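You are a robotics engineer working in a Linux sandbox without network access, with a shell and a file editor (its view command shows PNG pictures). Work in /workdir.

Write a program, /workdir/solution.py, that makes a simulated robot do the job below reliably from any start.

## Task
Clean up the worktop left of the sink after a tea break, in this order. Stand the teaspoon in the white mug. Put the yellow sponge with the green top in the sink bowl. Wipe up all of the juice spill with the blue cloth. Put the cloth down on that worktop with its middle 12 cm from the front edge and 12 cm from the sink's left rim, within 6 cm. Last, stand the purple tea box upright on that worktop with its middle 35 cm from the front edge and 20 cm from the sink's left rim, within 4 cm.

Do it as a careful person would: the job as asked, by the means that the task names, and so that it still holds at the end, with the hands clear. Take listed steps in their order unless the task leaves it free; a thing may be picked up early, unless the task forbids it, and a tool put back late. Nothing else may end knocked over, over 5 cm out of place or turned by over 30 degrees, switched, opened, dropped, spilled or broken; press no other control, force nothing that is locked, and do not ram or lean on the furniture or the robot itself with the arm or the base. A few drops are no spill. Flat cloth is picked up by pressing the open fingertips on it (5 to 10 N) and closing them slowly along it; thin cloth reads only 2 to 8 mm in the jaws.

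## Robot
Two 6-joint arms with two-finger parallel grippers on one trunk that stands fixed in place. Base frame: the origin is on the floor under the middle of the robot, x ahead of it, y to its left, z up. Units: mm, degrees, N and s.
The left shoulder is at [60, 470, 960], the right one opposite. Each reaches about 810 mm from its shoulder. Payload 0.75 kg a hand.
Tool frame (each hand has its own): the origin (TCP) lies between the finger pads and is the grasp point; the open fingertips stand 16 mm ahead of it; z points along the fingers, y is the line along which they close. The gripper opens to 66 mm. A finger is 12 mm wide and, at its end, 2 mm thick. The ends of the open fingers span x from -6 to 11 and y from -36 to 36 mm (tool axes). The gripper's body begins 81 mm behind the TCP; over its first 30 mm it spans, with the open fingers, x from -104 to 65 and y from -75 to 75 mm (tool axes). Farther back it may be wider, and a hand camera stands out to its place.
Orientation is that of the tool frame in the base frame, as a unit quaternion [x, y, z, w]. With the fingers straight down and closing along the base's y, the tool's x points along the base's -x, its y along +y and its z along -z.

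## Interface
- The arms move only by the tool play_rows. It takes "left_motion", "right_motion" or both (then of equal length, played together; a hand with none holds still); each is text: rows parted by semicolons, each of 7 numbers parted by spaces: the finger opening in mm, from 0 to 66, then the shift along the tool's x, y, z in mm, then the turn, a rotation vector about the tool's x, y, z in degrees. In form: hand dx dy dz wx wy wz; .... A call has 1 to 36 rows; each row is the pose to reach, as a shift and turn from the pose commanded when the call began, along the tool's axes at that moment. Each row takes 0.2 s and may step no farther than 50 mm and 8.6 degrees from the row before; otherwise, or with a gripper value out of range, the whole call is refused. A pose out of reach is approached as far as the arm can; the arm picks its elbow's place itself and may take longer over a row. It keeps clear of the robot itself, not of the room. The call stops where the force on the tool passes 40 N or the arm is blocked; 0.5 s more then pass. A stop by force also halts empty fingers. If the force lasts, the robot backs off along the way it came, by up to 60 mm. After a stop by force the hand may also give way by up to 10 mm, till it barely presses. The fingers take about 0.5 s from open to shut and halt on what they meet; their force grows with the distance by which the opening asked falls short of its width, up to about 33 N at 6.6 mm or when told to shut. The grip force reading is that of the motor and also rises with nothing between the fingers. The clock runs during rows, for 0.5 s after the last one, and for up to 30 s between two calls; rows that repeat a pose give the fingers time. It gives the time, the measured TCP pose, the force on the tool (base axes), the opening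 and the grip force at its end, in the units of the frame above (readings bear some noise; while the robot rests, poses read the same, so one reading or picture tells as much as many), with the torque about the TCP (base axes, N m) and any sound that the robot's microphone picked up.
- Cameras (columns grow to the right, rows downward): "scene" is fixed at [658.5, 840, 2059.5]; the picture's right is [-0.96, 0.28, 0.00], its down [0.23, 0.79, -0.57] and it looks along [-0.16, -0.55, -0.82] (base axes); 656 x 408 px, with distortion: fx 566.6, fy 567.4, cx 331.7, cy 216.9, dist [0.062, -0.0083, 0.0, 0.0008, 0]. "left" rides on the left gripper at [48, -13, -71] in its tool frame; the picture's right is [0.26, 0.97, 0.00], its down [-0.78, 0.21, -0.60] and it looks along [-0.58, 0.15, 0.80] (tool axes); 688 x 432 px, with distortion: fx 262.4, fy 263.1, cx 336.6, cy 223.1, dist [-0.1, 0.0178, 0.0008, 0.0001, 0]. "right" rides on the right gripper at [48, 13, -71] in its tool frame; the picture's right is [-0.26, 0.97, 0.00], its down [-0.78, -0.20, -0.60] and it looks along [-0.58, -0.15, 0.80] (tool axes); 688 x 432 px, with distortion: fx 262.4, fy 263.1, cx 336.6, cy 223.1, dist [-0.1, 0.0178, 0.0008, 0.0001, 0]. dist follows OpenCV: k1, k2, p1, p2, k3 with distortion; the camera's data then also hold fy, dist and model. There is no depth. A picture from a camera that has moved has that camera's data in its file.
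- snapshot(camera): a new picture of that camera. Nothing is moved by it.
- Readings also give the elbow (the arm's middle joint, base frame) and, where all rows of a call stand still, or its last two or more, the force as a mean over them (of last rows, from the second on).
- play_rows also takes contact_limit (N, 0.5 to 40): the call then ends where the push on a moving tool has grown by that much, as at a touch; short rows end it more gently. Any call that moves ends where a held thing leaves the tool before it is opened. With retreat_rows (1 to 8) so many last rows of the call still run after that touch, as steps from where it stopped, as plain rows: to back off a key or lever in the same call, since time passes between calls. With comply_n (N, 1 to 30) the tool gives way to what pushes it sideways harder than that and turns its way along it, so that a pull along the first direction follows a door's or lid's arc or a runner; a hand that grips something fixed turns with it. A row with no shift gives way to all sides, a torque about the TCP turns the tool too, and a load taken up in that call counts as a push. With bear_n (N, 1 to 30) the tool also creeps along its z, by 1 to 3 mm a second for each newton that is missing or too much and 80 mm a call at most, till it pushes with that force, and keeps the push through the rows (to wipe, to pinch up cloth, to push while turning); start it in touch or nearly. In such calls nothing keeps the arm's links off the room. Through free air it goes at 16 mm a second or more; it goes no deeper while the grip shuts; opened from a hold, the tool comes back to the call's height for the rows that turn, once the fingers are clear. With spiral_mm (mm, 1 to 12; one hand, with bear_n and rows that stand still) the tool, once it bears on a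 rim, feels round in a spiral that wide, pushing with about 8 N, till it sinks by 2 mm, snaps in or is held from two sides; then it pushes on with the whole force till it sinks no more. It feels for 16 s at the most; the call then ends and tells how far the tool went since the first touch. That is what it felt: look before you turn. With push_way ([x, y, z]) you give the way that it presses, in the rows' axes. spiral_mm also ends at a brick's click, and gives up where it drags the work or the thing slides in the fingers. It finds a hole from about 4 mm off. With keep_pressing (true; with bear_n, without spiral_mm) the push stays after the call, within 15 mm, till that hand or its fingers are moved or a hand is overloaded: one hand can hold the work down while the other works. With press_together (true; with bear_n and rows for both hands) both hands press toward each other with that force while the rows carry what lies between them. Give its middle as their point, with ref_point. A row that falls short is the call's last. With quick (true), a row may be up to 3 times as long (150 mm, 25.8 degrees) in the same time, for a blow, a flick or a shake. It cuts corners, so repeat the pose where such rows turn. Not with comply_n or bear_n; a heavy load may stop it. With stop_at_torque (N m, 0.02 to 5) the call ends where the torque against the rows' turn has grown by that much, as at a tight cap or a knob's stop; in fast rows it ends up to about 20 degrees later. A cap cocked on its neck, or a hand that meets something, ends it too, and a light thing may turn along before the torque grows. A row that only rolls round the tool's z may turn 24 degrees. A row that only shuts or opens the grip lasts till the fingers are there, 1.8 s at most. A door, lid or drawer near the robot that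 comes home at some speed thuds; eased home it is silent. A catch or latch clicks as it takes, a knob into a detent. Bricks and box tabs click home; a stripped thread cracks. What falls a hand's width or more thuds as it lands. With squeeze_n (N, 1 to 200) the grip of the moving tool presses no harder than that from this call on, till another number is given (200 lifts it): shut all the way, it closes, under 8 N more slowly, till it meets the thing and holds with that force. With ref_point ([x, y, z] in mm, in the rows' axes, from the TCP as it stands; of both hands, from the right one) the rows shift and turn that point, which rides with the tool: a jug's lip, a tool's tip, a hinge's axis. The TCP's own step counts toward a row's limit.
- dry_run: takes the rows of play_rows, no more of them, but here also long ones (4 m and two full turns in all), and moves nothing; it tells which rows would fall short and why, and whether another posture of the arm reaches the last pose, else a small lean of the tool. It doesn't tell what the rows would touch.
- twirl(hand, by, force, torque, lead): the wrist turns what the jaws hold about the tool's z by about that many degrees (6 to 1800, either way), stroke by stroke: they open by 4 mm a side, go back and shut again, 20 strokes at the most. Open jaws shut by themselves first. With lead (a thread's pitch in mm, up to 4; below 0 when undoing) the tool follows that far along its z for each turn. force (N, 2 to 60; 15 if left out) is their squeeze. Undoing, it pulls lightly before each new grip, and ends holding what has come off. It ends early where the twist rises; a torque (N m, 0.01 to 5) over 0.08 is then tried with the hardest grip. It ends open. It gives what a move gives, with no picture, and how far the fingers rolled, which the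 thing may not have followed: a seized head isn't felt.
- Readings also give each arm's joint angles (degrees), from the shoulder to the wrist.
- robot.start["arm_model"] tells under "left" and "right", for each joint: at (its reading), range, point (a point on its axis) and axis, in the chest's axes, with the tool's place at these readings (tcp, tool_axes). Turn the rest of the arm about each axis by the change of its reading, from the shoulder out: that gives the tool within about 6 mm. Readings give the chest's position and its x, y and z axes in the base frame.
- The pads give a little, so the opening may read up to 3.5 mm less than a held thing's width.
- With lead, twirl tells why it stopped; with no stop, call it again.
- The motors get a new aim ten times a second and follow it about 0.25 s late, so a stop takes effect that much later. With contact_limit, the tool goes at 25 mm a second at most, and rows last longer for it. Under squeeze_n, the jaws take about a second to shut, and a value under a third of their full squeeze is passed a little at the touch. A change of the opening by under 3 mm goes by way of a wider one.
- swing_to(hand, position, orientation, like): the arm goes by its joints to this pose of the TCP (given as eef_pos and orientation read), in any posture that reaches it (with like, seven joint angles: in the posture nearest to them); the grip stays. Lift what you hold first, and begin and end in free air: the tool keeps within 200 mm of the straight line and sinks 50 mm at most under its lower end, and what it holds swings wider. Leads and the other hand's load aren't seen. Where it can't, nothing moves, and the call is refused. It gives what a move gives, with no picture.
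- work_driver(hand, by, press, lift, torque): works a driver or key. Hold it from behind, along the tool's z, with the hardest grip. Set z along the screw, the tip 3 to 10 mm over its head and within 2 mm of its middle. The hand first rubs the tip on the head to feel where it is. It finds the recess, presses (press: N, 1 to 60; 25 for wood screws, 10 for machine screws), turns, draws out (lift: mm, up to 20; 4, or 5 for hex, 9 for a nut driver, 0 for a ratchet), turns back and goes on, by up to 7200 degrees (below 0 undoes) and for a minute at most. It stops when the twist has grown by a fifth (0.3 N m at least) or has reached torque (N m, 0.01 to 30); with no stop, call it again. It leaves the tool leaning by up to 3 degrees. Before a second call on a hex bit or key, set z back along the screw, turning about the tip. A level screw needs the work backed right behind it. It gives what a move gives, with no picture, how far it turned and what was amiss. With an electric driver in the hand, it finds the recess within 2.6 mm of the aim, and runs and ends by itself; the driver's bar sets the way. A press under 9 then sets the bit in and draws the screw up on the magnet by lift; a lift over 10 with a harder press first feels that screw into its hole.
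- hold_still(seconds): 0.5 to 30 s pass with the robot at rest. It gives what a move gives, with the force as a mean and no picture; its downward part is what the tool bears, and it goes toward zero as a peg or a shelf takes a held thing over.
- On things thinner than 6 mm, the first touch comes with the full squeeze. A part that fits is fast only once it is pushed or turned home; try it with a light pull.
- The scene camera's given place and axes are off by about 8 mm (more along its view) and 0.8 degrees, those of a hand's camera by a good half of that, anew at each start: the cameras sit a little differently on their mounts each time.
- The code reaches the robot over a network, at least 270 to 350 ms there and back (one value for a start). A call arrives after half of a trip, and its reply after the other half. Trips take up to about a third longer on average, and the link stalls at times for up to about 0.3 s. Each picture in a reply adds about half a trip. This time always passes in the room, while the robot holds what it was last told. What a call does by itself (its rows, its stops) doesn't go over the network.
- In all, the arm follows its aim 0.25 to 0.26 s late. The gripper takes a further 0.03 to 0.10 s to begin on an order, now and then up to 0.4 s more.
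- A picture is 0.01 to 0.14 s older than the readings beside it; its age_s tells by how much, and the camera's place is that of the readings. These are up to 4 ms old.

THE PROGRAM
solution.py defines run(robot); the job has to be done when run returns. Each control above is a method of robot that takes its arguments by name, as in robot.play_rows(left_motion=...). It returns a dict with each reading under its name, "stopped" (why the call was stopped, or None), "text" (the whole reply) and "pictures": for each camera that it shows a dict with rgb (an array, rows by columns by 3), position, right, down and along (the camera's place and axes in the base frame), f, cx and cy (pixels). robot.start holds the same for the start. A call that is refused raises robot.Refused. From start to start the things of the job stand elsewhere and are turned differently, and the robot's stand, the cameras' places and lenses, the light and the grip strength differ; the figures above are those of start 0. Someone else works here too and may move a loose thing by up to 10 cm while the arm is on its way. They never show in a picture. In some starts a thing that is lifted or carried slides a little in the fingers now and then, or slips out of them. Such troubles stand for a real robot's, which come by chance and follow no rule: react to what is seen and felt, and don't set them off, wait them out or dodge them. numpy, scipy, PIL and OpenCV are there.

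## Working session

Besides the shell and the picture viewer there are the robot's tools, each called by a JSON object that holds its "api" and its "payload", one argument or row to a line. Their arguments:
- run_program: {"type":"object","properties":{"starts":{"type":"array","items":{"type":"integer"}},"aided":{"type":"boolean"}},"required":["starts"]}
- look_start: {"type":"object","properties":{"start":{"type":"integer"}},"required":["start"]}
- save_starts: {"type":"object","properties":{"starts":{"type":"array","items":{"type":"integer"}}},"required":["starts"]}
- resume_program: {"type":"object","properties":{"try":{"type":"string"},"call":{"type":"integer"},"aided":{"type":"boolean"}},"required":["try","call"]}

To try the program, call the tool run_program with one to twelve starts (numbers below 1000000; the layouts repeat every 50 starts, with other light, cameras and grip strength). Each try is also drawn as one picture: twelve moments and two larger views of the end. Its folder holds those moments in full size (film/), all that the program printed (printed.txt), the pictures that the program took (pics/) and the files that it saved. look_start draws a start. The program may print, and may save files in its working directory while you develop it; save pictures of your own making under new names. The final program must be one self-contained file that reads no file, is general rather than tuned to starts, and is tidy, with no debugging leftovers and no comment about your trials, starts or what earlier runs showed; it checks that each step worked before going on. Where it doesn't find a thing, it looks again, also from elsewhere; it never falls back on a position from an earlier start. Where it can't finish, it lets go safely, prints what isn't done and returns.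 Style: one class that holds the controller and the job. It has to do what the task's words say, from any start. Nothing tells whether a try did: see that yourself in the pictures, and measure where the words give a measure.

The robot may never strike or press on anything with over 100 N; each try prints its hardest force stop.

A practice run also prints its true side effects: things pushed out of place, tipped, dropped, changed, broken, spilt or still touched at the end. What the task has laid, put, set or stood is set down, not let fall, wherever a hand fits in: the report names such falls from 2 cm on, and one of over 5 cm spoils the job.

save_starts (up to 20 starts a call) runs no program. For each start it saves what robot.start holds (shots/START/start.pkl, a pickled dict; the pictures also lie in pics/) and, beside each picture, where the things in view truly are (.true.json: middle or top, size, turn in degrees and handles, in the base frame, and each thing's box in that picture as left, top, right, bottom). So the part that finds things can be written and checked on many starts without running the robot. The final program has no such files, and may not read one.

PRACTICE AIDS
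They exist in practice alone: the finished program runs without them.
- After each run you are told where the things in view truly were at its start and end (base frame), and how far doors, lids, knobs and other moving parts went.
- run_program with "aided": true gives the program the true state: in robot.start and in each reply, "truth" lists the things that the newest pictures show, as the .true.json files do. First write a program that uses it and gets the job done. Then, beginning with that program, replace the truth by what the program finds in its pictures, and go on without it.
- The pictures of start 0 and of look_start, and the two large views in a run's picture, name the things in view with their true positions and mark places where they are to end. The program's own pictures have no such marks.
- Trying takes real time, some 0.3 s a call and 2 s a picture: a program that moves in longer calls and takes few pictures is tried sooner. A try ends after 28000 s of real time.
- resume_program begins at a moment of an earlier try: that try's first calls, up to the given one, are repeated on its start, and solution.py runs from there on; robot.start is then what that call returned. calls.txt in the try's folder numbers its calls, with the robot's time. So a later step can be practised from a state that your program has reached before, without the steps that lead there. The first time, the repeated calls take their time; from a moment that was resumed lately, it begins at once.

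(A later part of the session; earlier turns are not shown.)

```bash
cd /workdir && sed -n 400,760p core.py
```

```text
        shift, axes = self.mount[hand]
        return shift + offset[6:9], self.turn(offset[9:12]) @ axes

    def camera_pose(self, hand, motors, offset):
        place, turn = self.chain(hand, motors + offset[:6])[:2]
        shift, axes = self.true_mount(hand, offset)
        return place + offset[12:] + turn @ shift, turn @ axes

    @staticmethod
    def project(view, points, camera=None):
        """Pixels (..., 2) of points (..., 3); far outside the picture for what is out of view."""
        eye, axes = camera or (view["eye"], view["axes"])
        local = (points - eye) @ axes
        depth = np.maximum(local[..., 2], 1e-3)
        x, y = local[..., 0] / depth, local[..., 1] / depth
        k1, k2, p1, p2, k3 = view.get("dist", np.zeros(5))
        r2 = np.minimum(x * x + y * y, 9.0)
        radial = 1 + r2 * (k1 + r2 * (k2 + r2 * k3))
        u = view["f"] * (x * radial + 2 * p1 * x * y + p2 * (r2 + 2 * x * x)) + view["cx"]
        v = view.get("fy", view["f"]) * (y * radial + p1 * (r2 + 2 * y * y) + 2 * p2 * x * y) + view["cy"]
        return np.where((r2 < 9.0)[..., None], np.stack([u, v], -1), -1e4)

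    @staticmethod
    def rays(view, pixels):
        """Unit rays of pixels, in the camera's axes."""
        lens = np.array([[view["f"], 0, view["cx"]], [0, view.get("fy", view["f"]), view["cy"]], [0, 0, 1]])
        flat = cv2.undistortPointsIter(np.asarray(pixels, float).reshape(-1, 1, 2), lens,
                                       np.array(view.get("dist", np.zeros(5)), float), None, None, (3, 50, 1e-6))
        rays = np.c_[flat.reshape(-1, 2), np.ones(len(flat))]
        return rays / np.linalg.norm(rays, axis=1, keepdims=True)

    # --------------------------------------------------------------- calibration

    def survey(self):
        """Looks at the worktop from several sides with either hand."""
        self.views = []
        for hand in ("right", "left"):
            self.park(OTHER[hand])
            for x, y, z, heading, outward, sideways in SURVEY[hand]:
                bearing = self.bearing(hand, (x, y))
                turn = self.turn(sideways * self.heading(bearing)) @ self.attitude(heading, outward, bearing)
                self.travel(hand, self.lifted(hand, (x, y, z), turn, z), turn, step=40)
                self.views.append(self.look(hand))

    def find_fingers(self, hand):
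        """A picture in which only the open fingers are dark; stores where they hide the view."""
        light = np.percentile([v["rgb"].max(2) for v in self.views if v["hand"] == hand], 80, axis=0)
        dark = ndimage.binary_opening(light < 0.42 * np.percentile(light, 80), iterations=2)
        labels = ndimage.label(dark)[0]
        self.fingers[hand] = ndimage.binary_dilation(dark & np.isin(labels, labels[-3]), iterations=5)
        return ndimage.gaussian_filter(light, 0.7)

    def match_views(self):
        """Pairs of views and their rays that show the same feature."""
        sift, found = cv2.SIFT_create(0, 3, 0.008, 12), []
        for view in self.views:
            grey = (255 * (cv2.cvtColor(view["rgb"], cv2.COLOR_RGB2GRAY) / 255) ** 0.6).astype(np.uint8)
            keys = [k for k in sift.detect(grey, (~self.fingers[view["hand"]]).astype(np.uint8)) if k.size < 14]
            keys, marks = sift.compute(grey, keys)
            found.append((self.rays(view, np.array([k.pt for k in keys]) - 0.25),
                          np.sqrt(marks / marks.sum(1, keepdims=True))))
        pairs, rays = [], []
        for i, (rays_i, marks_i) in enumerate(found):
            for j, (rays_j, marks_j) in enumerate(found[:i]):
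                distance = np.sqrt(np.maximum(2 - 2 * marks_i @ marks_j.T, 0))
                best, (first, second) = distance.argmin(1), np.partition(distance, 1, axis=1)[:, :2].T
                good = (first < 0.75 * second) & (distance.argmin(0)[best] == np.arange(len(best)))
                pairs += [(i, j)] * good.sum()
                rays.append(np.stack([rays_i[good], rays_j[best[good]]], 1))
        return np.array(pairs), np.concatenate(rays)

    def finger_outline(self, hand, light, reach):
        """Points on the fingers' edges, the pixels where they show and the edges' normals there."""
        share = np.linspace(0, 1, 8)[:, None, None]
        points = (FINGER_EDGES[:, 0] + share * (FINGER_EDGES[:, 1] - FINGER_EDGES[:, 0])).reshape(-1, 3)
        along = np.tile(FINGER_EDGES[:, 1] - FINGER_EDGES[:, 0], (8, 1))
        points, along = np.r_[points, points * [1, -1, 1]], np.r_[along, along * [-1, 1, -1]]
        view, camera = self.robot.start["pictures"][hand], self.true_mount(hand, self.offset[hand])
        pixels = self.project(view, points, camera)
        normals = (self.project(view, points + 0.01 * along, camera) - pixels)[:, ::-1] * [-1, 1]
        normals /= np.linalg.norm(normals, axis=1, keepdims=True)
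        steps = np.arange(-reach, reach, 0.1)
        lines = pixels[:, None] + steps[:, None] * normals[:, None]
        slope = np.gradient(ndimage.map_coordinates(light, [lines[..., 1], lines[..., 0]]), axis=1)
        return points, pixels + steps[slope.argmax(1), None] * normals, normals

    def calibrate(self):
        """Fits the joints' offsets and the cameras' mounts so that all views and the fingers agree."""
        light = {hand: self.find_fingers(hand) for hand in HANDS}
        pairs, rays = self.match_views()
        own = {hand: np.array([v["hand"] == hand for v in self.views]) for hand in HANDS}
        motors = np.array([v["motors"] for v in self.views])
        spread = np.tile(OFFSET_SPREAD, 2)

        def mismatch(offsets):
            eyes, axes = np.zeros((len(motors), 3)), np.zeros((len(motors), 3, 3))
            for hand, offset in zip(HANDS, offsets.reshape(2, -1)):
                eyes[own[hand]], axes[own[hand]] = self.camera_pose(hand, motors[own[hand]], offset)
            sight = np.einsum("nkij,nkj->nki", axes[pairs], rays)
            normals = np.cross((eyes[pairs[:, 1]] - eyes[pairs[:, 0]])[:, None], sight)
            return self.views[0]["f"] * (normals[:, 0] * sight[:, 1]).sum(1) / np.linalg.norm(normals, axis=(1, 2))

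        def errors(offsets, outlines):
            parts = [mismatch(offsets), 0.5 * offsets / spread]
            for hand, offset, (points, pixels, normals) in zip(HANDS, offsets.reshape(2, -1), outlines):
                shown = self.project(self.robot.start["pictures"][hand], points, self.true_mount(hand, offset))
                parts.append(((shown - pixels) * normals).sum(1))
            return np.concatenate(parts)

        offsets = np.zeros(len(spread))
        for reach, tolerance in ((35, 6.0), (15, 2.0), (4, 0.7)):
            outlines = [self.finger_outline(hand, light[hand], reach) for hand in HANDS]
            offsets = least_squares(errors, offsets, loss="cauchy", f_scale=tolerance, x_scale=spread,
                                    max_nfev=40, args=(outlines,)).x
            self.offset = dict(zip(HANDS, offsets.reshape(2, -1)))
        if (np.abs(mismatch(offsets)) < 1.5).sum() < 150:
            self.offset = {hand: np.zeros(15) for hand in HANDS}
            raise Mishap("the views of the hand cameras do not agree")
        for view in self.views:
            view["eye"], view["axes"] = self.camera_pose(view["hand"], view["motors"], self.offset[view["hand"]])
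        self.attitudes = {hand: self.pose(hand)[1] for hand in HANDS}

    # ---------------------------------------------------------------- perception

    def flat(self, view, picture, height=0.0):
        """What a picture shows of each cell of the grid, at a height over the worktop."""
        pixels = self.project(view, GRID + (self.top + height) * UP).astype(np.float32)
        return cv2.remap(picture.astype(np.float32), pixels, None, cv2.INTER_LINEAR)

    def outline(self, view, pieces, camera=None):
        """The pixels that convex pieces cover."""
        covered = np.zeros(view["rgb"].shape[:2], np.uint8)
        for piece in pieces:
            pixels = self.project(view, piece, camera)
            pixels = pixels[pixels[:, 0] > -5e3]
            if len(pixels) > 2:
                cv2.fillConvexPoly(covered, cv2.convexHull(np.int32(16 * pixels)), 1, shift=4)
        return covered

    @staticmethod
    def tints(view):
        """Brightness, redness and blueness of each pixel, as logarithms."""
        red, green, blue = cv2.split(np.log(cv2.GaussianBlur(view["rgb"].astype(np.float32), (0, 0), 0.8) + 4))
        return np.dstack([green, red - green, blue - green])

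    def learn_casts(self):
        """Takes the worktop's tint in each camera as its white."""
        middle = (np.abs(GRID[..., 0] - 560) < 180) & (np.abs(GRID[..., 1] - 300) < 300)
        for hand in HANDS:
            seen = np.concatenate([self.flat(v, self.tints(v))[middle] for v in self.views if v["hand"] == hand])
            self.cast[hand] = np.median(seen[seen[:, 0] > 4], axis=0)

    def colours(self, view):
        """What each pixel of a view shows."""
        if "colours" not in view:
            hand = view["hand"]
            light, red, blue = cv2.split(self.tints(view) - self.cast[hand])
            hue, strength = np.degrees(np.arctan2(blue, red)), np.hypot(red, blue)
            around = np.log(cv2.medianBlur(view["rgb"][..., 1].copy(), 25) + 4.0) - self.cast[hand][0]
            dark = cv2.morphologyEx(np.uint8((light < -1) & (strength < 0.2)), cv2.MORPH_OPEN, np.ones((17, 17)))
            finger = np.concatenate([np.linspace(*ends, 4) for ends in zip(FINGER, FINGER[1:])])
            finger = np.hstack([finger[1:], finger[:-1]]) + [0, view["opening"] / 2, 0]
            dark |= self.outline(view, [*finger, *finger * [1, -1, 1]], self.true_mount(hand, self.offset[hand]))
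            colours = np.select(
                [cv2.dilate(dark, np.ones((7, 7))) > 0,
                 (strength > 0.28) & (hue > -148) & (hue < -122), (strength > 0.32) & (hue >= -122) & (hue < -66),
                 (strength > 0.36) & (hue >= -66) & (hue < -35), (strength > 0.2) & (hue >= -66) & (hue < -20),
                 (strength > 0.1) & (hue >= -20) & (hue < 85), (strength > 0.2) & (hue >= 85) & (hue < 140),
                 (red - blue > 0.06) & (hue > -85) & (hue < -20),
                 (strength < 0.1) & (red - blue > 0.02) & (np.abs(light - around) > 0.15), strength < 0.1],
                [HIDDEN, GREEN, YELLOW, JUICE, BROWN, PURPLE, BLUE, GREY, GREY, BARE], HIDDEN).astype(np.uint8)
            # Juice blotches the cloth purple and brown.
            near_blue = cv2.GaussianBlur(np.float32(colours == BLUE), (0, 0), 14) > 0.04
            colours[near_blue & np.isin(colours, [PURPLE, BROWN, JUICE])] = BLUE
            view["colours"] = colours
        return view["colours"]

    def share(self, views, colours, height=0.0):
        """For each cell, the share of the views that show it in these colours; NaN where none shows it."""
        shown = sum(self.flat(view, np.isin(self.colours(view), colours), height) for view in views)
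        seen = sum(self.flat(view, self.colours(view) != HIDDEN, height) for view in views)
        return np.where(seen > 0.5, shown / np.maximum(seen, 0.5), np.nan)

    def find_worktop(self):
        """Finds the worktop's front edge and the corner that it makes with the line of the sink's left rim."""
        rise = seen = 0
        for view in self.views:
            light = self.flat(view, np.where(self.fingers[view["hand"]], np.nan, self.tints(view)[..., 0]))
            step = np.gradient(np.where(ndimage.binary_erosion(light > 1), light, np.nan), axis=0)
            rise, seen = rise + np.clip(np.nan_to_num(step), -0.1, 0.1), seen + np.isfinite(step)
        edge, slope, y = np.meshgrid(np.arange(200, 480.0), np.arange(-0.2, 0.2, 0.004), np.arange(-450, 600, 10.0))
        lines = self.read(rise / (seen + 2), np.stack([edge + slope * y, y], -1)).sum(-1)
        best = np.unravel_index(lines.argmax(), lines.shape)
        self.corner = np.array([edge[best][0], 0, self.top])
        self.worktop = self.turn(-np.degrees(np.arctan(slope[best][0])) * UP)
        depths, lefts = np.mgrid[-40:680.0, -350:250.0]
        steel = self.read(np.nan_to_num(self.share(self.views, [GREY])), self.spot(depths, lefts))
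        rim = np.convolve(steel[270:480].mean(0), np.repeat([-1, 1], 60), "valid")
        if rim.max() < 35:
            raise Mishap("the sink's left rim is not to be seen")
        self.corner = self.spot(0, lefts[0, rim.argmax() + 60])
        across = steel[:, max(rim.argmax() - 140, 0):max(rim.argmax() - 80, 1)].mean(1)
        self.sink = depths[np.convolve(across, np.repeat([1, -1], 60), "valid")[:250].argmax() + 60, 0]

    @staticmethod
    def read(cells, places):
        """The values of a map of the grid at places."""
        index = (places[..., :2] - GRID[0, 0, :2]) / CELL
        return ndimage.map_coordinates(cells, np.moveaxis(index, -1, 0), order=1)

    def spot(self, depth, left, height=0.0):
        """The place that lies so far from the front edge, from the sink's left rim and over the worktop."""
        return self.corner + np.stack(np.broadcast_arrays(depth, left, height), -1) @ self.worktop.T

    def placed(self, pieces, pose):
        """The pieces of a thing at a pose: the x, y and z of its foot and its heading."""
        turn = self.turn(pose[3] * UP)
        return [piece @ turn.T + pose[:3] for piece in pieces]

    def evidence(self, view, name):
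        """For each layer of a thing: 1 where a pixel speaks for it, below 0 where it speaks against it."""
        colours = self.colours(view)
        others = [piece for other, pose in self.places.items() if other != name
                  for piece in self.placed(THINGS[other][0][1], pose)]
        unknown = cv2.dilate(self.outline(view, others), np.ones((7, 7))) > 0
        if "doubtful" not in view:
            tiles = [self.spot(depth + np.array([0, 0, 50, 50]), left + np.array([0, 50, 0, 50]))
                     for depth in range(0, 600, 50) for left in range(-495, 800, 50) if left > 0 or depth < 90]
            fringe = cv2.morphologyEx(np.uint8(np.isin(colours, [JUICE, YELLOW])), cv2.MORPH_OPEN, np.ones((7, 7)))
            view["doubtful"] = (colours == GREY) & (self.outline(view, tiles) <= cv2.dilate(fringe, np.ones((15, 15))))
        layers = []
        for own, _ in THINGS[name]:
            weights = np.full(9, -0.4, np.float32)
            weights[[HIDDEN, BLUE, BARE]], weights[own] = (0, 0, -1), 1
            layers.append(np.where(unknown | view["doubtful"] & (GREY in own), 0, weights[colours]))
        return [cv2.GaussianBlur(layer, (0, 0), 1.2) for layer in layers]

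    def guesses(self, name, views, proofs, level, region):
        """A few rough poses at which the footprint of a thing covers most of its colours."""
        pieces = THINGS[name][0][1]
        height = max(piece[:, 2].max() for piece in pieces)
        heights = level - self.top + (np.array([0.15, 0.5, 0.95]) if height > 20 else np.array([0.9])) * height
        maps = np.array([[self.flat(view, proof[0], z) for z in heights] for view, proof in zip(views, proofs)])
        evidence = (maps.sum(0) / (np.abs(maps).sum(0) + 0.5)).mean(0)
        for heading in range(0, 360, 10):
            footprint = np.zeros((71 * 4, 71 * 4), np.float32)
            for piece in self.placed(pieces, np.array([0, 0, 0, heading])):
                cv2.fillConvexPoly(footprint, cv2.convexHull(np.int32(piece[:, 1::-1] * 4 / CELL + 142)), 1)
            footprint = cv2.resize(footprint, (71, 71), interpolation=cv2.INTER_AREA)
            kernel = cv2.GaussianBlur(footprint, (0, 0), 0.8) - 0.9 * cv2.GaussianBlur(footprint, (0, 0), 4)
            match = np.where(region, cv2.filter2D(evidence, -1, kernel), -np.inf)
            yield np.array([*GRID[np.unravel_index(match.argmax(), match.shape)][:2], level, heading])

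    def support(self, name, pose, views, proofs):
        """How much of a thing the views show at a pose, and how well that agrees with its colours (-1 to 1)."""
        pieces = self.placed(THINGS[name][0][1], pose)[:1 if name == "mug" else None]
        points = np.concatenate([part * piece + (1 - part) * piece.mean(0) for piece in pieces for part in (0.3, 0.7)])
        votes = np.array([ndimage.map_coordinates(proof[0], self.project(view, points).T[::-1], order=1)
                          for view, proof in zip(views, proofs)])
        return (np.abs(votes).max(0) > 0.05).mean(), votes.sum() / (np.abs(votes).sum() + 1)

    def locate(self, name, views, near=None):
        """The pose at which the outline of a thing fits the views; None if they do not show it well."""
        if near is None:
            level, region = self.top, np.abs((GRID - self.corner) @ self.worktop[:, 0] - 240) < 250
        else:
            level, region = near[2], np.linalg.norm(GRID[..., :2] - near[:2], axis=2) < 150
        proofs = [self.evidence(view, name) for view in views]
        pose = max(self.guesses(name, views, proofs, level, region), key=lambda p: self.fit(name, p, views, proofs))
        views, proofs = zip(*sorted(zip(views, proofs), key=lambda pair: self.fit(name, pose, *zip(pair)))[-5:])
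        pose = self.refine(name, pose, views, proofs)
        pose = max((pose + [0, 0, 0, by] for by in range(0, 360, 3)), key=lambda p: self.fit(name, p, views, proofs))
        pose = self.refine(name, pose, views, proofs)
        self.quality = shown, agreement = self.support(name, pose, views, proofs)
        return pose if shown > 0.6 and agreement > (0.45 if name == "spoon" else 0.65) else None

    def fit(self, name, pose, views, proofs):
        """The sum of the evidence within the outline of a thing."""
        total = 0.0
        for layer, (_, pieces) in enumerate(THINGS[name]):
            pieces = self.placed(pieces, pose)
            for view, proof in zip(views, proofs):
                cover = self.outline(view, pieces)
                total += cv2.mean(proof[layer], cover)[0] * cv2.countNonZero(cover)
        return total

    def refine(self, name, pose, views, proofs):
        best = self.fit(name, pose, views, proofs)
        for size in (4, 2, 1, 0.5):
            while True:
                ways = np.r_[self.turn(pose[3] * UP).T[:2] @ np.eye(3, 4), [[0, 0, 0, 1]]]
                trials = pose + size * np.r_[ways, -ways]
                fits = [self.fit(name, trial, views, proofs) for trial in trials]
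                if max(fits) <= best:
                    break
                best, pose = max(fits), trials[np.argmax(fits)]
        return pose

    def find_cloth(self, views):
        """The places on the worktop that the cloth covers; None unless the views show nearly all of it."""
        blue = self.share(views, [BLUE], 12)
        cells = ndimage.binary_closing((blue > 0.5) & (GRID[..., 1] < 650), iterations=5)
        labels, count = ndimage.label(ndimage.binary_opening(ndimage.binary_fill_holes(cells), iterations=2))
        cells = labels == 1 + np.argmax(np.bincount(labels.ravel(), minlength=2)[1:])
        border = ndimage.binary_dilation(cells, iterations=2) & ~cells
        if cells.sum() * CELL ** 2 > 4000 and np.isnan(blue[border]).mean() < 0.25:
            return GRID[cells] + self.top * UP
        return None

    def find_juice(self, views):
        """The places on the worktop that show juice, and the map of the cells that the views show."""
        shown = seen = 0
        for view in views:
            colours = self.colours(view)
            things = self.outline(view, [piece for name, pose in self.places.items()
                                         for piece in self.placed(THINGS[name][0][1], pose)])
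            cloth = cv2.morphologyEx(np.uint8(colours == BLUE), cv2.MORPH_CLOSE, np.ones((35, 35)))
            free = (cv2.dilate(things | cloth, np.ones((9, 9))) == 0) & (colours != HIDDEN)
            shown, seen = shown + self.flat(view, free & np.isin(colours, [JUICE, BROWN])), seen + self.flat(view, free)
        depth, left = np.moveaxis((GRID - self.corner) @ self.worktop[:, :2], -1, 0)
        cells = (shown > 0.6 * np.maximum(seen, 0.6)) & (depth > 15) & (depth < 490) & (left > 5) & (left < 600)
        return GRID[cells] + self.top * UP, seen

    def take_stock(self):
        """Looks round and finds everything that is still of concern."""
        self.survey()
        if not self.cast:
            self.calibrate()
            self.learn_casts()
        if self.sink is None:
            self.find_worktop()
        self.places = {}
        for name in self.wanted:
            pose = self.locate(name, self.views)
            if pose is not None:
                self.places[name] = pose
        self.cloth, self.spill = self.find_cloth(self.views), self.find_juice(self.views)[0]

    def where(self, name):
        if name not in self.places:
            raise Mishap(f"the {name} is not to be seen")
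        return self.places[name]

    def glance(self, hand):
        """A new view; follows the things that it shows to have left their places."""
        view = self.look(hand)
        if hand in self.load:
            return view
        for name, pose in list(self.places.items()):
            shown, agreement = self.support(name, pose, [view], [self.evidence(view, name)])
            if name != "spoon" and shown > 0.5 and agreement < 0.3:
                pose = self.locate(name, [view], pose)
                if pose is None:
                    raise Mishap(f"the {name} has left its place")
                self.places[name] = pose
        return view

    def behold(self, hand, place, turn, distance=130.0):
        """A view of a place from a distance along the fingers."""
        stand, obstacles = place - distance * turn[:, 2] + 15 * turn[:, 0], self.obstacles(hand)
        for height in stand[2] + np.arange(0, 160, 20):
```

```bash
cd /workdir && sed -n 760,1100p core.py; cat dev/tail.py dev/mk.sh dev/ed.py dev/tr.py dev/ld.py dev/snaps.py
```

```text
        for height in stand[2] + np.arange(0, 160, 20):
            above = self.lifted(hand, stand, turn, height)
            if self.clearance(self.body(hand, [self.posture(hand, above, turn)]), obstacles) > 25:
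                break
        self.travel(hand, above, turn)
        return self.glance(hand)

    def watch(self, place, stand):
        """A view of a place from the right hand, which stays clear of the left one."""
        heading = self.angle(place - stand)
        slope = np.degrees(np.arctan2(np.linalg.norm((place - stand)[:2]) + 80, stand[2] - place[2] + 15))
        turn = self.attitude(heading, min(slope - 12, 58))
        self.travel("right", self.lifted("right", stand, turn, stand[2]), turn)
        return self.glance("right")

    # ------------------------------------------------------------------ handling

    def holds(self, hand):
        return self.width(hand) > LEAST_WIDTH[self.load[hand]["name"]]

    def take(self, hand, name, points, foot):
        """Notes what the shut fingers hold and where it came from."""
        place, turn = self.pose(hand)
        self.load[hand] = dict(name=name, points=(points - place) @ turn, foot=(foot - place) @ turn,
                               turn=turn, home=foot)
        if not self.holds(hand):
            raise Mishap(f"the fingers have missed the {name}")
        self.places.pop(name, None)

    def let_go(self, hand, opening=66.0):
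        self.load.pop(hand, None)
        self.grip(hand, opening, 2, squeeze_n=200)

    def grasps(self, name, pose):
        """Ways to grip a thing, as (cost, turn, places)."""
        options = []
        if name == "spoon":
            for along, lean, side, skew in product((90, 78), range(-40, 50, 10), range(-30, 31, 10), (0, -10, 10)):
                turn = self.turn(side * self.heading(pose[3])) @ self.attitude(pose[3] + 180 + skew, -lean)
                place = pose[:3] - along * self.heading(pose[3]) - turn @ [3, 0, 16] + 0.1 * abs(side) * UP
                cost = 0.1 * abs(lean - 10) + 0.015 * side ** 2 + 0.4 * abs(skew) + 0.6 * (90 - along)
                options.append((cost, turn, [place, place + 25 * UP]))
        elif name == "sponge":
            for flip, lean, side in product((0, 180), range(-40, 41, 5), (0, -5, 5)):
                turn = self.turn(side * self.heading(pose[3])) @ self.attitude(pose[3] + flip, lean)
                place = pose[:3] + 10 * UP - turn @ [3, 0, 16]
                options.append((0.005 * lean ** 2 + 0.6 * abs(side), turn, [place, place + 40 * UP]))
        else:
            for flip, lean in product((0, 180), (25, 30, 35, 40)):
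                turn, place = self.attitude(pose[3] + flip, lean), pose[:3] + 72 * UP
                options.append((0.3 * abs(lean - 35), turn, [place, place + 40 * UP]))
        return options

    def plan_grasp(self, hand, name):
        return self.choose(hand, self.grasps(name, self.where(name)), self.obstacles(hand, name),
                           30 if name == "spoon" else 66, room=15)

    def pick(self, hand, name):
        """Comes nearer to a thing look by look, grips it and lifts it."""
        opening, squeeze, hover = {"spoon": (30, 200, 25), "sponge": (66, 8, 36), "tea box": (66, 12, 36)}[name]

        def planned():
            grasp = self.plan_grasp(hand, name)
            if grasp is None:
                raise Mishap(f"the {hand} hand cannot get at the {name}")
            return grasp[1], grasp[2][0]

        for _ in range(4):
            (turn, place), before = planned(), self.where(name)
            middle = np.concatenate(self.placed(THINGS[name][-1][1], before)).mean(0)
            found = self.locate(name, [self.behold(hand, middle, turn, 115)], before)
            if found is None:
                found = self.locate(name, self.look_round(hand, middle), before)
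            if found is None:
                raise Mishap(f"the {name} has left its place")
            self.places[name] = found
            if np.linalg.norm(found[:2] - before[:2]) > 25:
                continue
            turn, place = planned()
            self.opening[hand] = opening
            self.travel(hand, place + hover * UP, turn, step=25)
            self.settle(hand, place + hover * UP)
            view = self.glance(hand)
            proofs = [self.evidence(view, name)]
            closer = self.refine(name, found, [view], proofs)
            shown, agreement = self.support(name, closer, [view], proofs)
            shift = self.placed([(place - found[:3]) @ self.turn(found[3] * UP)], closer)[0] - place
            note(name, 'found', found, 'closer', closer - found, shown, agreement, 'shift', shift)
            if agreement > 0.5 and np.linalg.norm(shift) < 9 and abs(closer[3] - found[3]) < 8:
                break
            self.rise(hand, 40)
            self.opening[hand] = 66.0
        else:
            raise Mishap(f"the {name} does not stay in its place")
        if np.linalg.norm(shift) > 1.5:
            place = place + shift
            self.settle(hand, place + hover * UP)
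        if name == "spoon":
            self.press(hand, place, 4, beyond=8)
        else:
            self.move(hand, place, step=8, rest=1)
        self.grip(hand, 0.0, 2 if name == "spoon" else 5, squeeze_n=squeeze)
        note(name, 'gripped', self.pose(hand)[0] - place, self.width(hand))
        self.take(hand, name, np.concatenate(self.placed(THINGS[name][0][1], closer)), closer[:3])
        self.rise(hand, 35, step=10)

    def look_round(self, hand, place):
        """Views of a place and its surroundings from three sides."""
        bearing = self.bearing(hand, place)
        return [self.behold(hand, place, self.attitude(bearing + by, 25, bearing), 200) for by in (-50, 0, 50)]

    def set_down(self, hand, goal, tilts=(0,), slack=0.0):
        """Carries the load to a place, lowers it till it bears and leaves it there."""
        load, bearing = self.load[hand], self.bearing(hand, goal)
        shifts = [0 * UP] + [part * slack * self.heading(way) for way in range(0, 360, 45) for part in (0.5, 1) if slack]
        facing = self.angle(load["turn"][:, 1]) - 90
        options = []
        for spin, tilt, shift in product(range(-165, 166, 15), tilts, shifts):
            turn = (self.turn(tilt * self.heading(bearing - 90)) @ self.turn((bearing + spin - facing) * UP)
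                    @ load["turn"])
            place = goal + shift - turn @ load["foot"]
            cost = 0.02 * abs(spin) + 0.3 * abs(tilt) + 0.4 * np.linalg.norm(shift)
            options.append((cost, turn, [place + 35 * UP, place - 20 * UP, place]))
        choice = self.choose(hand, options, self.obstacles(hand))
        if choice is None:
            raise Mishap(f"there is no room to set the {load['name']} down")
        _, turn, (above, _, place) = choice
        self.travel(hand, above, turn, step=25)
        self.glance(hand)
        self.settle(hand, place + 15 * UP, within=4, step=10)
        aim = self.press(hand, place, 5, beyond=10)
        note('set down', load['name'], choice[0], place, aim, self.pose(hand)[0], self.width(hand))
        self.let_go(hand)
        if load["name"] == "cloth":
            self.move(hand, self.pose(hand)[0] - 30 * turn[:, 2] + 10 * UP, step=10)
        self.rise(hand, self.top + (130 if load["name"] == "tea box" else 80) - self.pose(hand)[0][2])

    def recover(self):
        """Puts back what the hands still hold, and raises them."""
        for hand in HANDS:
            try:
                if hand in self.load and self.holds(hand):
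                    self.rise(hand, 35)
                    self.set_down(hand, self.load[hand]["home"], (0, 10, 20), slack=40)
                self.let_go(hand)
                self.rise(hand, self.top + 170 - self.pose(hand)[0][2])
            except (Mishap, self.robot.Refused) as error:
                print("while clearing the hands:", error)

    # ----------------------------------------------------------------------- job

    def stand_spoon(self):
        hand = "left"
        self.where("mug")
        self.park("right")
        self.pick(hand, "spoon")
        self.look(hand)
        bowl = (self.load[hand]["foot"] + 7 * self.load[hand]["turn"][2]) * [1, 0, 1]
        way = (bowl - [3, 0, 9]) / np.linalg.norm(bowl - [3, 0, 9])
        for _ in range(3):
            mug = self.where("mug")
            bearing = self.bearing(hand, mug)
            turn = self.attitude(bearing, min(72 - np.degrees(np.arctan2(way[2], way[0])), 100))
            place = mug[:3] - 12 * self.heading(bearing) + 12 * UP - turn @ (bowl + 23 * way)
            self.travel(hand, place + 110 * UP, turn, step=30)
            self.settle(hand, place + 100 * UP, within=2.5)
            self.look(hand)
            self.watch(mug[:3] + 60 * UP, self.spot(190, 0, 210))
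            if self.where("mug") is mug:
                break
        self.move(hand, place, step=12, rest=1)
        self.look(hand), self.look("right")
        self.let_go(hand, 30.0)
        self.move(hand, place - 45 * turn[:, 2] + 10 * UP, step=15)
        self.opening[hand] = 66.0
        self.rise(hand, 60, step=25)
        self.wanted.remove("spoon")
        self.look("right")
        self.behold(hand, mug[:3] + 110 * UP, self.attitude(bearing, 30))

    def sink_sponge(self):
        self.park("left")
        if self.plan_grasp("right", "sponge") is None:
            self.park("right")
            self.pick("left", "sponge")
            self.set_down("left", self.spot(90, 70), slack=30)
            raise Mishap("the sponge had to be brought nearer to the sink")
        self.pick("right", "sponge")
        self.rise("right", 30)
        goal = self.spot(self.sink + 155, -160, -138)
        walls = [self.spot(*np.meshgrid(depths, lefts, (-200, 0))).reshape(-1, 3)
                 for depths, lefts in (((0, self.sink + 40), (-600, 0)), ((0, 600), (-55, 0)))]
        self.walls = [ConvexHull(wall).equations for wall in walls]
        self.set_down("right", goal, (0, 6, 12, 18), slack=30)
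        self.walls = []
        bearing = self.bearing("right", goal)
        view = self.behold("right", goal, self.attitude(bearing, 20), 230)
        if self.locate("sponge", [view], np.r_[goal, 0]) is None:
            raise Mishap("the sponge is not to be seen in the sink")
        self.wanted.remove("sponge")

    def pinch_cloth(self, hand):
        """Presses the open fingertips on the cloth's middle, closes them along it and lifts it."""
        for _ in range(3):
            if self.cloth is None:
                raise Mishap("the cloth is not to be seen")
            middle = self.cloth.mean(0)
            bearing = self.bearing(hand, middle)
            options = []
            for inward, spin in product(range(0, 81, 10), (-5, -20, 10)):
                turn = self.attitude(bearing + spin, 45)
                place = middle - inward * self.heading(bearing) + 8 * UP - turn @ [8, 0, 16]
                options.append((0.3 * inward + 0.1 * abs(spin), turn, [place + 30 * UP, place - 25 * UP, place]))
            choice = self.choose(hand, options, self.obstacles(hand, "cloth"), 66, room=15)
            if choice is None:
                raise Mishap(f"the {hand} hand cannot get at the cloth")
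            _, turn, (above, _, place) = choice
            self.cloth = self.find_cloth([self.behold(hand, middle + 30 * self.heading(bearing), self.attitude(bearing, 40), 170)])
            if self.cloth is not None and np.linalg.norm(self.cloth.mean(0) - middle) < 20:
                break
        self.travel(hand, above, turn, step=25)
        self.look(hand)
        aim = self.press(hand, place - 8 * UP, 16)
        note('cloth', middle, place, aim, self.pose(hand)[0])
        for opening in (55.0, 44.0, 33.0, 22.0, 11.0, 0.0):
            self.grip(hand, opening, squeeze_n=200)
        note('cloth width', self.width(hand))
        self.take(hand, "cloth", 0.85 * self.cloth[::9] + 0.15 * middle, middle)
        self.cloth = None
        self.rise(hand, 55)

    def wipe_spill(self):
        hand = "left"
        self.park("right")
        self.pinch_cloth(hand)
        for _ in range(4):
            middle = self.spill.mean(0)
            bearing = self.bearing(hand, middle)
            options = []
            for spin, lean, margin in product(range(-60, 61, 15), (47, 41), (35, 20, 5)):
                turn = self.attitude(bearing + spin, lean)
                axes = self.turn((bearing + spin) * UP)
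                (near, right, _), (far, left, _) = np.percentile((self.spill - middle) @ axes, (0, 100), axis=0)
                lanes = (near + far) / 2 + np.array([0, 0, -0.25, -0.25, 0.25, 0.25]) * (far - near)
                ends = np.array([right - margin, left + margin])[[0, 1, 1, 0, 0, 1]]
                places = middle + np.c_[lanes, ends, np.full(6, 5)] @ axes.T - turn @ [8, 0, 16]
                options.append((0.05 * abs(spin) + 0.3 * (47 - lean) + 0.3 * (35 - margin), turn, places))
            choice = self.choose(hand, options, self.obstacles(hand), room=15)
            if choice is None:
                raise Mishap("the cloth cannot get at the spill")
            _, turn, places = choice
            self.travel(hand, self.lifted(hand, places[0], turn, places[0][2] + 50), turn, step=25)
            deeper = self.press(hand, places[0] - 5 * UP, 10) - places[0]
            note('wipe', choice[0], deeper)
            for place in places[1:]:
                self.move(hand, place + deeper, step=12, pressing=True)
            self.rise(hand, 50)
            self.travel(hand, self.pose(hand)[0] - 170 * self.heading(bearing) + 90 * UP, turn, step=25)
            views = [self.watch(middle, self.spot(*stand)) for stand in ((120, -70, 220), (250, -80, 190))]
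            left, seen = self.find_juice(views)
            note('juice left', len(left), 'seen', (self.read(seen, self.spill) > 0.6).mean())
            self.spill = left
            self.park("right")
            if len(self.spill) < 3:
                return
        raise Mishap("some juice is left")

    def lay_cloth(self):
        hand, goal = "left", self.spot(*CLOTH_GOAL)
        if hand not in self.load:
            self.pinch_cloth(hand)
        self.set_down(hand, goal, (0, -15, -30), slack=30)
        self.cloth = self.find_cloth(self.look_round(hand, goal))
        note('cloth at', self.cloth is None or self.cloth.mean(0) - goal)
        if self.cloth is None or np.linalg.norm(self.cloth.mean(0) - goal) > 45:
            raise Mishap("the cloth does not lie at its place")

    def stand_box(self):
        hand, goal = "left", self.spot(*BOX_GOAL)
        self.pick(hand, "tea box")
        self.set_down(hand, goal, slack=16)
        view = self.behold(hand, goal + 77 * UP, self.attitude(self.bearing(hand, goal), 40))
        pose = self.locate("tea box", [view], np.r_[goal, 0])
        note('box at', pose, goal)
        if pose is None or np.linalg.norm(pose[:3] - goal) > 28:
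            raise Mishap("the tea box does not stand at its place")
        self.places["tea box"] = pose

    def run(self):
        steps = {"stand the teaspoon in the mug": self.stand_spoon, "put the sponge in the sink": self.sink_sponge,
                 "wipe up the juice": self.wipe_spill, "put the cloth down": self.lay_cloth,
                 "stand the tea box at its place": self.stand_box}
        undone, known = [], False
        for words, step in steps.items():
            for _ in range(ATTEMPTS):
                try:
                    if not known:
                        self.take_stock()
                    known = True
                    step()
                    break
                except (Mishap, self.robot.Refused) as error:
                    print(f"{words}: {error}")
                    known = False
                    self.recover()
            else:
                undone.append(words)
        for hand in HANDS:
            self.park(hand)
        print("Not done: " + "; ".join(undone) if undone else "The job is done.")


def run(robot):
    TeaBreakCleaner(robot).run()


import pickle, time, traceback
np.set_printoptions(precision=1,suppress=True,linewidth=200)
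NOTES=[]
def note(*a):
    NOTES.append(str(len(LOG)-1)+' '+' '.join('%.2f'%x if isinstance(x,(float,np.floating)) else str(x) for x in a))
class Logged:
    def __init__(s,robot):
        global LOG
        s.r=robot; s.start=robot.start; s.Refused=robot.Refused; LOG=s.log=[('start',{},robot.start)]; s.truth={}; s.take(robot.start)
    def take(s,r):
        for t in r.get('truth') or []: s.truth[t['name']]=t
    def __getattr__(s,n):
        f=getattr(s.r,n)
        def g(**k):
            r=f(**k); s.log.append((n,k,r)); s.take(r)
            if n!='snapshot':
                extra=[l[:200] for l in r['text'].split('\n') if not l.startswith(('time_s','left_','right_','chest')) and 'joints allow' not in l]
                if extra: note('t',r['time_s'],extra)
            return r
        return g
def run(robot):
    r=Logged(robot); c=TeaBreakCleaner(r)
    try: experiment(c,r) if 'experiment' in globals() else c.run()
    except Exception: note(traceback.format_exc()); print('CRASH',traceback.format_exc()[-300:])
    finally:
        pickle.dump(r.log,open('log.pkl','wb')); open('notes.txt','w').write('\n'.join(NOTES)+'\n')
        pickle.dump({k:v for k,v in c.__dict__.items() if k not in('robot','views','state')},open('ctl.pkl','wb'))
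#!/bin/sh
cd /workdir; cat core.py dev/tail.py $1 > solution.py; python3 -c "import solution"
s=open('/workdir/core.py').read()
def rep(a,b,n=1):
    global s
    assert s.count(a)>=1,('missing',a)
    assert n==0 or s.count(a)==n,('count',s.count(a),a)
    s=s.replace(a,b)
def between(a,b,new):
    global s
    i=s.index(a); j=s.index(b,i) if b else len(s); s=s[:i]+new+s[j:]
def save(): open('/workdir/core.py','w').write(s)
# trace: RUN a b [names]
from ld import *
c,r=rload(sys.argv[1]); a,b=int(sys.argv[2]),int(sys.argv[3]); last={}; h='left'
f=lambda v:' '.join('%.0f'%x for x in v)
for i,(n,k,x) in enumerate(r.L[:b+1]):
    o=''
    for t in x.get('truth') or []:
        if t['name'] not in('teaspoon','sponge','tea box','mug white','blue cloth'): continue
        p=np.r_[t.get('centre',t.get('top')),t.get('yaw',0),t.get('tilt',0)]
        if t['name'] in last and np.abs(p-last[t['name']]).max()>1.5: o+=' | %s %s'%(t['name'],f(p)); last[t['name']]=p
        last.setdefault(t['name'],p)
    if i<a: continue
    if n=='snapshot': print(i,'snap',k['camera'],o) if o else 0; continue
    if n=='play_rows': h='left' if 'left_motion' in k else 'right'
    c.state=x; p,R=c.pose(h)
    print(i,h[0],k.get(h+'_motion','').count(';')+1,f(p),'ln %.0f'%np.degrees(np.arccos(-R[2,2])),'F',f(x[h+'_ft_force']),'w',x[h+'_gripper_width'],('q '+f(c.motors(h))) if len(sys.argv)>4 else '','STOP' if x['stopped'] else '',o)
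import sys,glob,os,pickle,time,cv2,numpy as np; sys.path.insert(0,'/workdir/dev'); sys.path.insert(0,'/workdir')
np.set_printoptions(precision=1,suppress=True,linewidth=200)
import core
from mont import mont
RUNS=sorted([os.path.basename(f)[:-4] for f in glob.glob('/workdir/cache/*.pkl')],key=lambda s:(int(s.split('start')[1]),s))
class Rb: pass
def load(run,cls=None):
    d,views,start=pickle.load(open(f'/workdir/cache/{run}.pkl','rb'))
    r=Rb(); r.start=start; c=(cls or core.TeaBreakCleaner)(r); 
    for k in('offset','fingers'): c.__dict__[k]=d[k]
    c.views=views[:16]; c.all=views; T=views[15]['truth']; s=T['sink bowl']['top']; T['fx']=s[0]-336; T['ry']=s[1]+217
    return c,T
def g(im,p=.7): return (255*(np.clip(im,0,255)/255.)**p).astype(np.uint8)[...,::-1].copy()
PAL=np.array([[0,0,0],[200,200,200],[90,90,90],[40,70,120],[0,140,255],[0,230,230],[0,170,0],[255,80,0],[200,0,160]],np.uint8)
from replay import Replay
def rload(run):
    """controller of a full run (end state) and a view getter"""
    r=Replay(run); c=core.TeaBreakCleaner(r); c.__dict__.update(pickle.load(open(f'/workdir/runs/{run}/ctl.pkl','rb')))
    def at(i):
        j=i
        while r.L[j][0]=='snapshot': j-=1
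        c.state=r.L[j][2]; r.i=i-1; return c.look(r.L[i][1]['camera'])
    c.at=at; return c,r
core.note=lambda *a: print(*a)
import pickle,sys,numpy as np; sys.path.insert(0,'dev')
from mont import mont
L=pickle.load(open(f'runs/{sys.argv[1]}/log.pkl','rb'))
a,b=int(sys.argv[2]),int(sys.argv[3]); cols=int(sys.argv[4]) if len(sys.argv)>4 else 4; cam=sys.argv[5] if len(sys.argv)>5 else ''
S=[(i,list(r['pictures'].values())[0]['rgb'][...,::-1]) for i,(n,k,r) in enumerate(L) if n=='snapshot' and a<=i<=b and k['camera'].startswith(cam)]
mont([(255*(s/255.)**.7).astype(np.uint8) for i,s in S],cols,'v/a.jpg',min(1,1700/cols/688),[i for i,s in S])
```

```bash
cd /workdir && ls runs | tail -20; nproc; cat dev/replay.py
```

```text
011_start1
012_start0
012_start11
012_start12
012_start15
012_start17
012_start19
012_start3
012_start4
012_start5
012_start6
012_start7
012_start9
013_start0
014_start1
014_start2
014_start3
014_start4
014_start5
014_start6
2
import pickle,sys,numpy as np
sys.path.insert(0,'/workdir')
np.set_printoptions(precision=1,suppress=True,linewidth=200)
class End(Exception): pass
class Replay:
    """feeds logged replies back"""
    class Refused(Exception): pass
    def __init__(s,run):
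        s.L=pickle.load(open(f'/workdir/runs/{run}/log.pkl','rb')); s.start=s.L[0][2]; s.i=0
    def __getattr__(s,n):
        def g(**k):
            s.i+=1
            if s.i>=len(s.L) or s.L[s.i][0]!=n: raise End(f'{s.i} {n}')
            return s.L[s.i][2]
        return g
    def truth(s,i=None):
        T={}
        for n,k,r in s.L[:(s.i if i is None else i)+1]:
            for t in r.get('truth') or []: T[t['name']]=t
        return T
def view_at(c,i):
    r=c.robot; j=i
    while r.L[j][0]=='snapshot': j-=1
    h=r.L[i][1]['camera']; c.state=r.L[j][2]; r.i=i-1
    if h!='scene': c.opening[h]=min(66,round(c.state[h+'_gripper_width']))
    return c.look(h)
```

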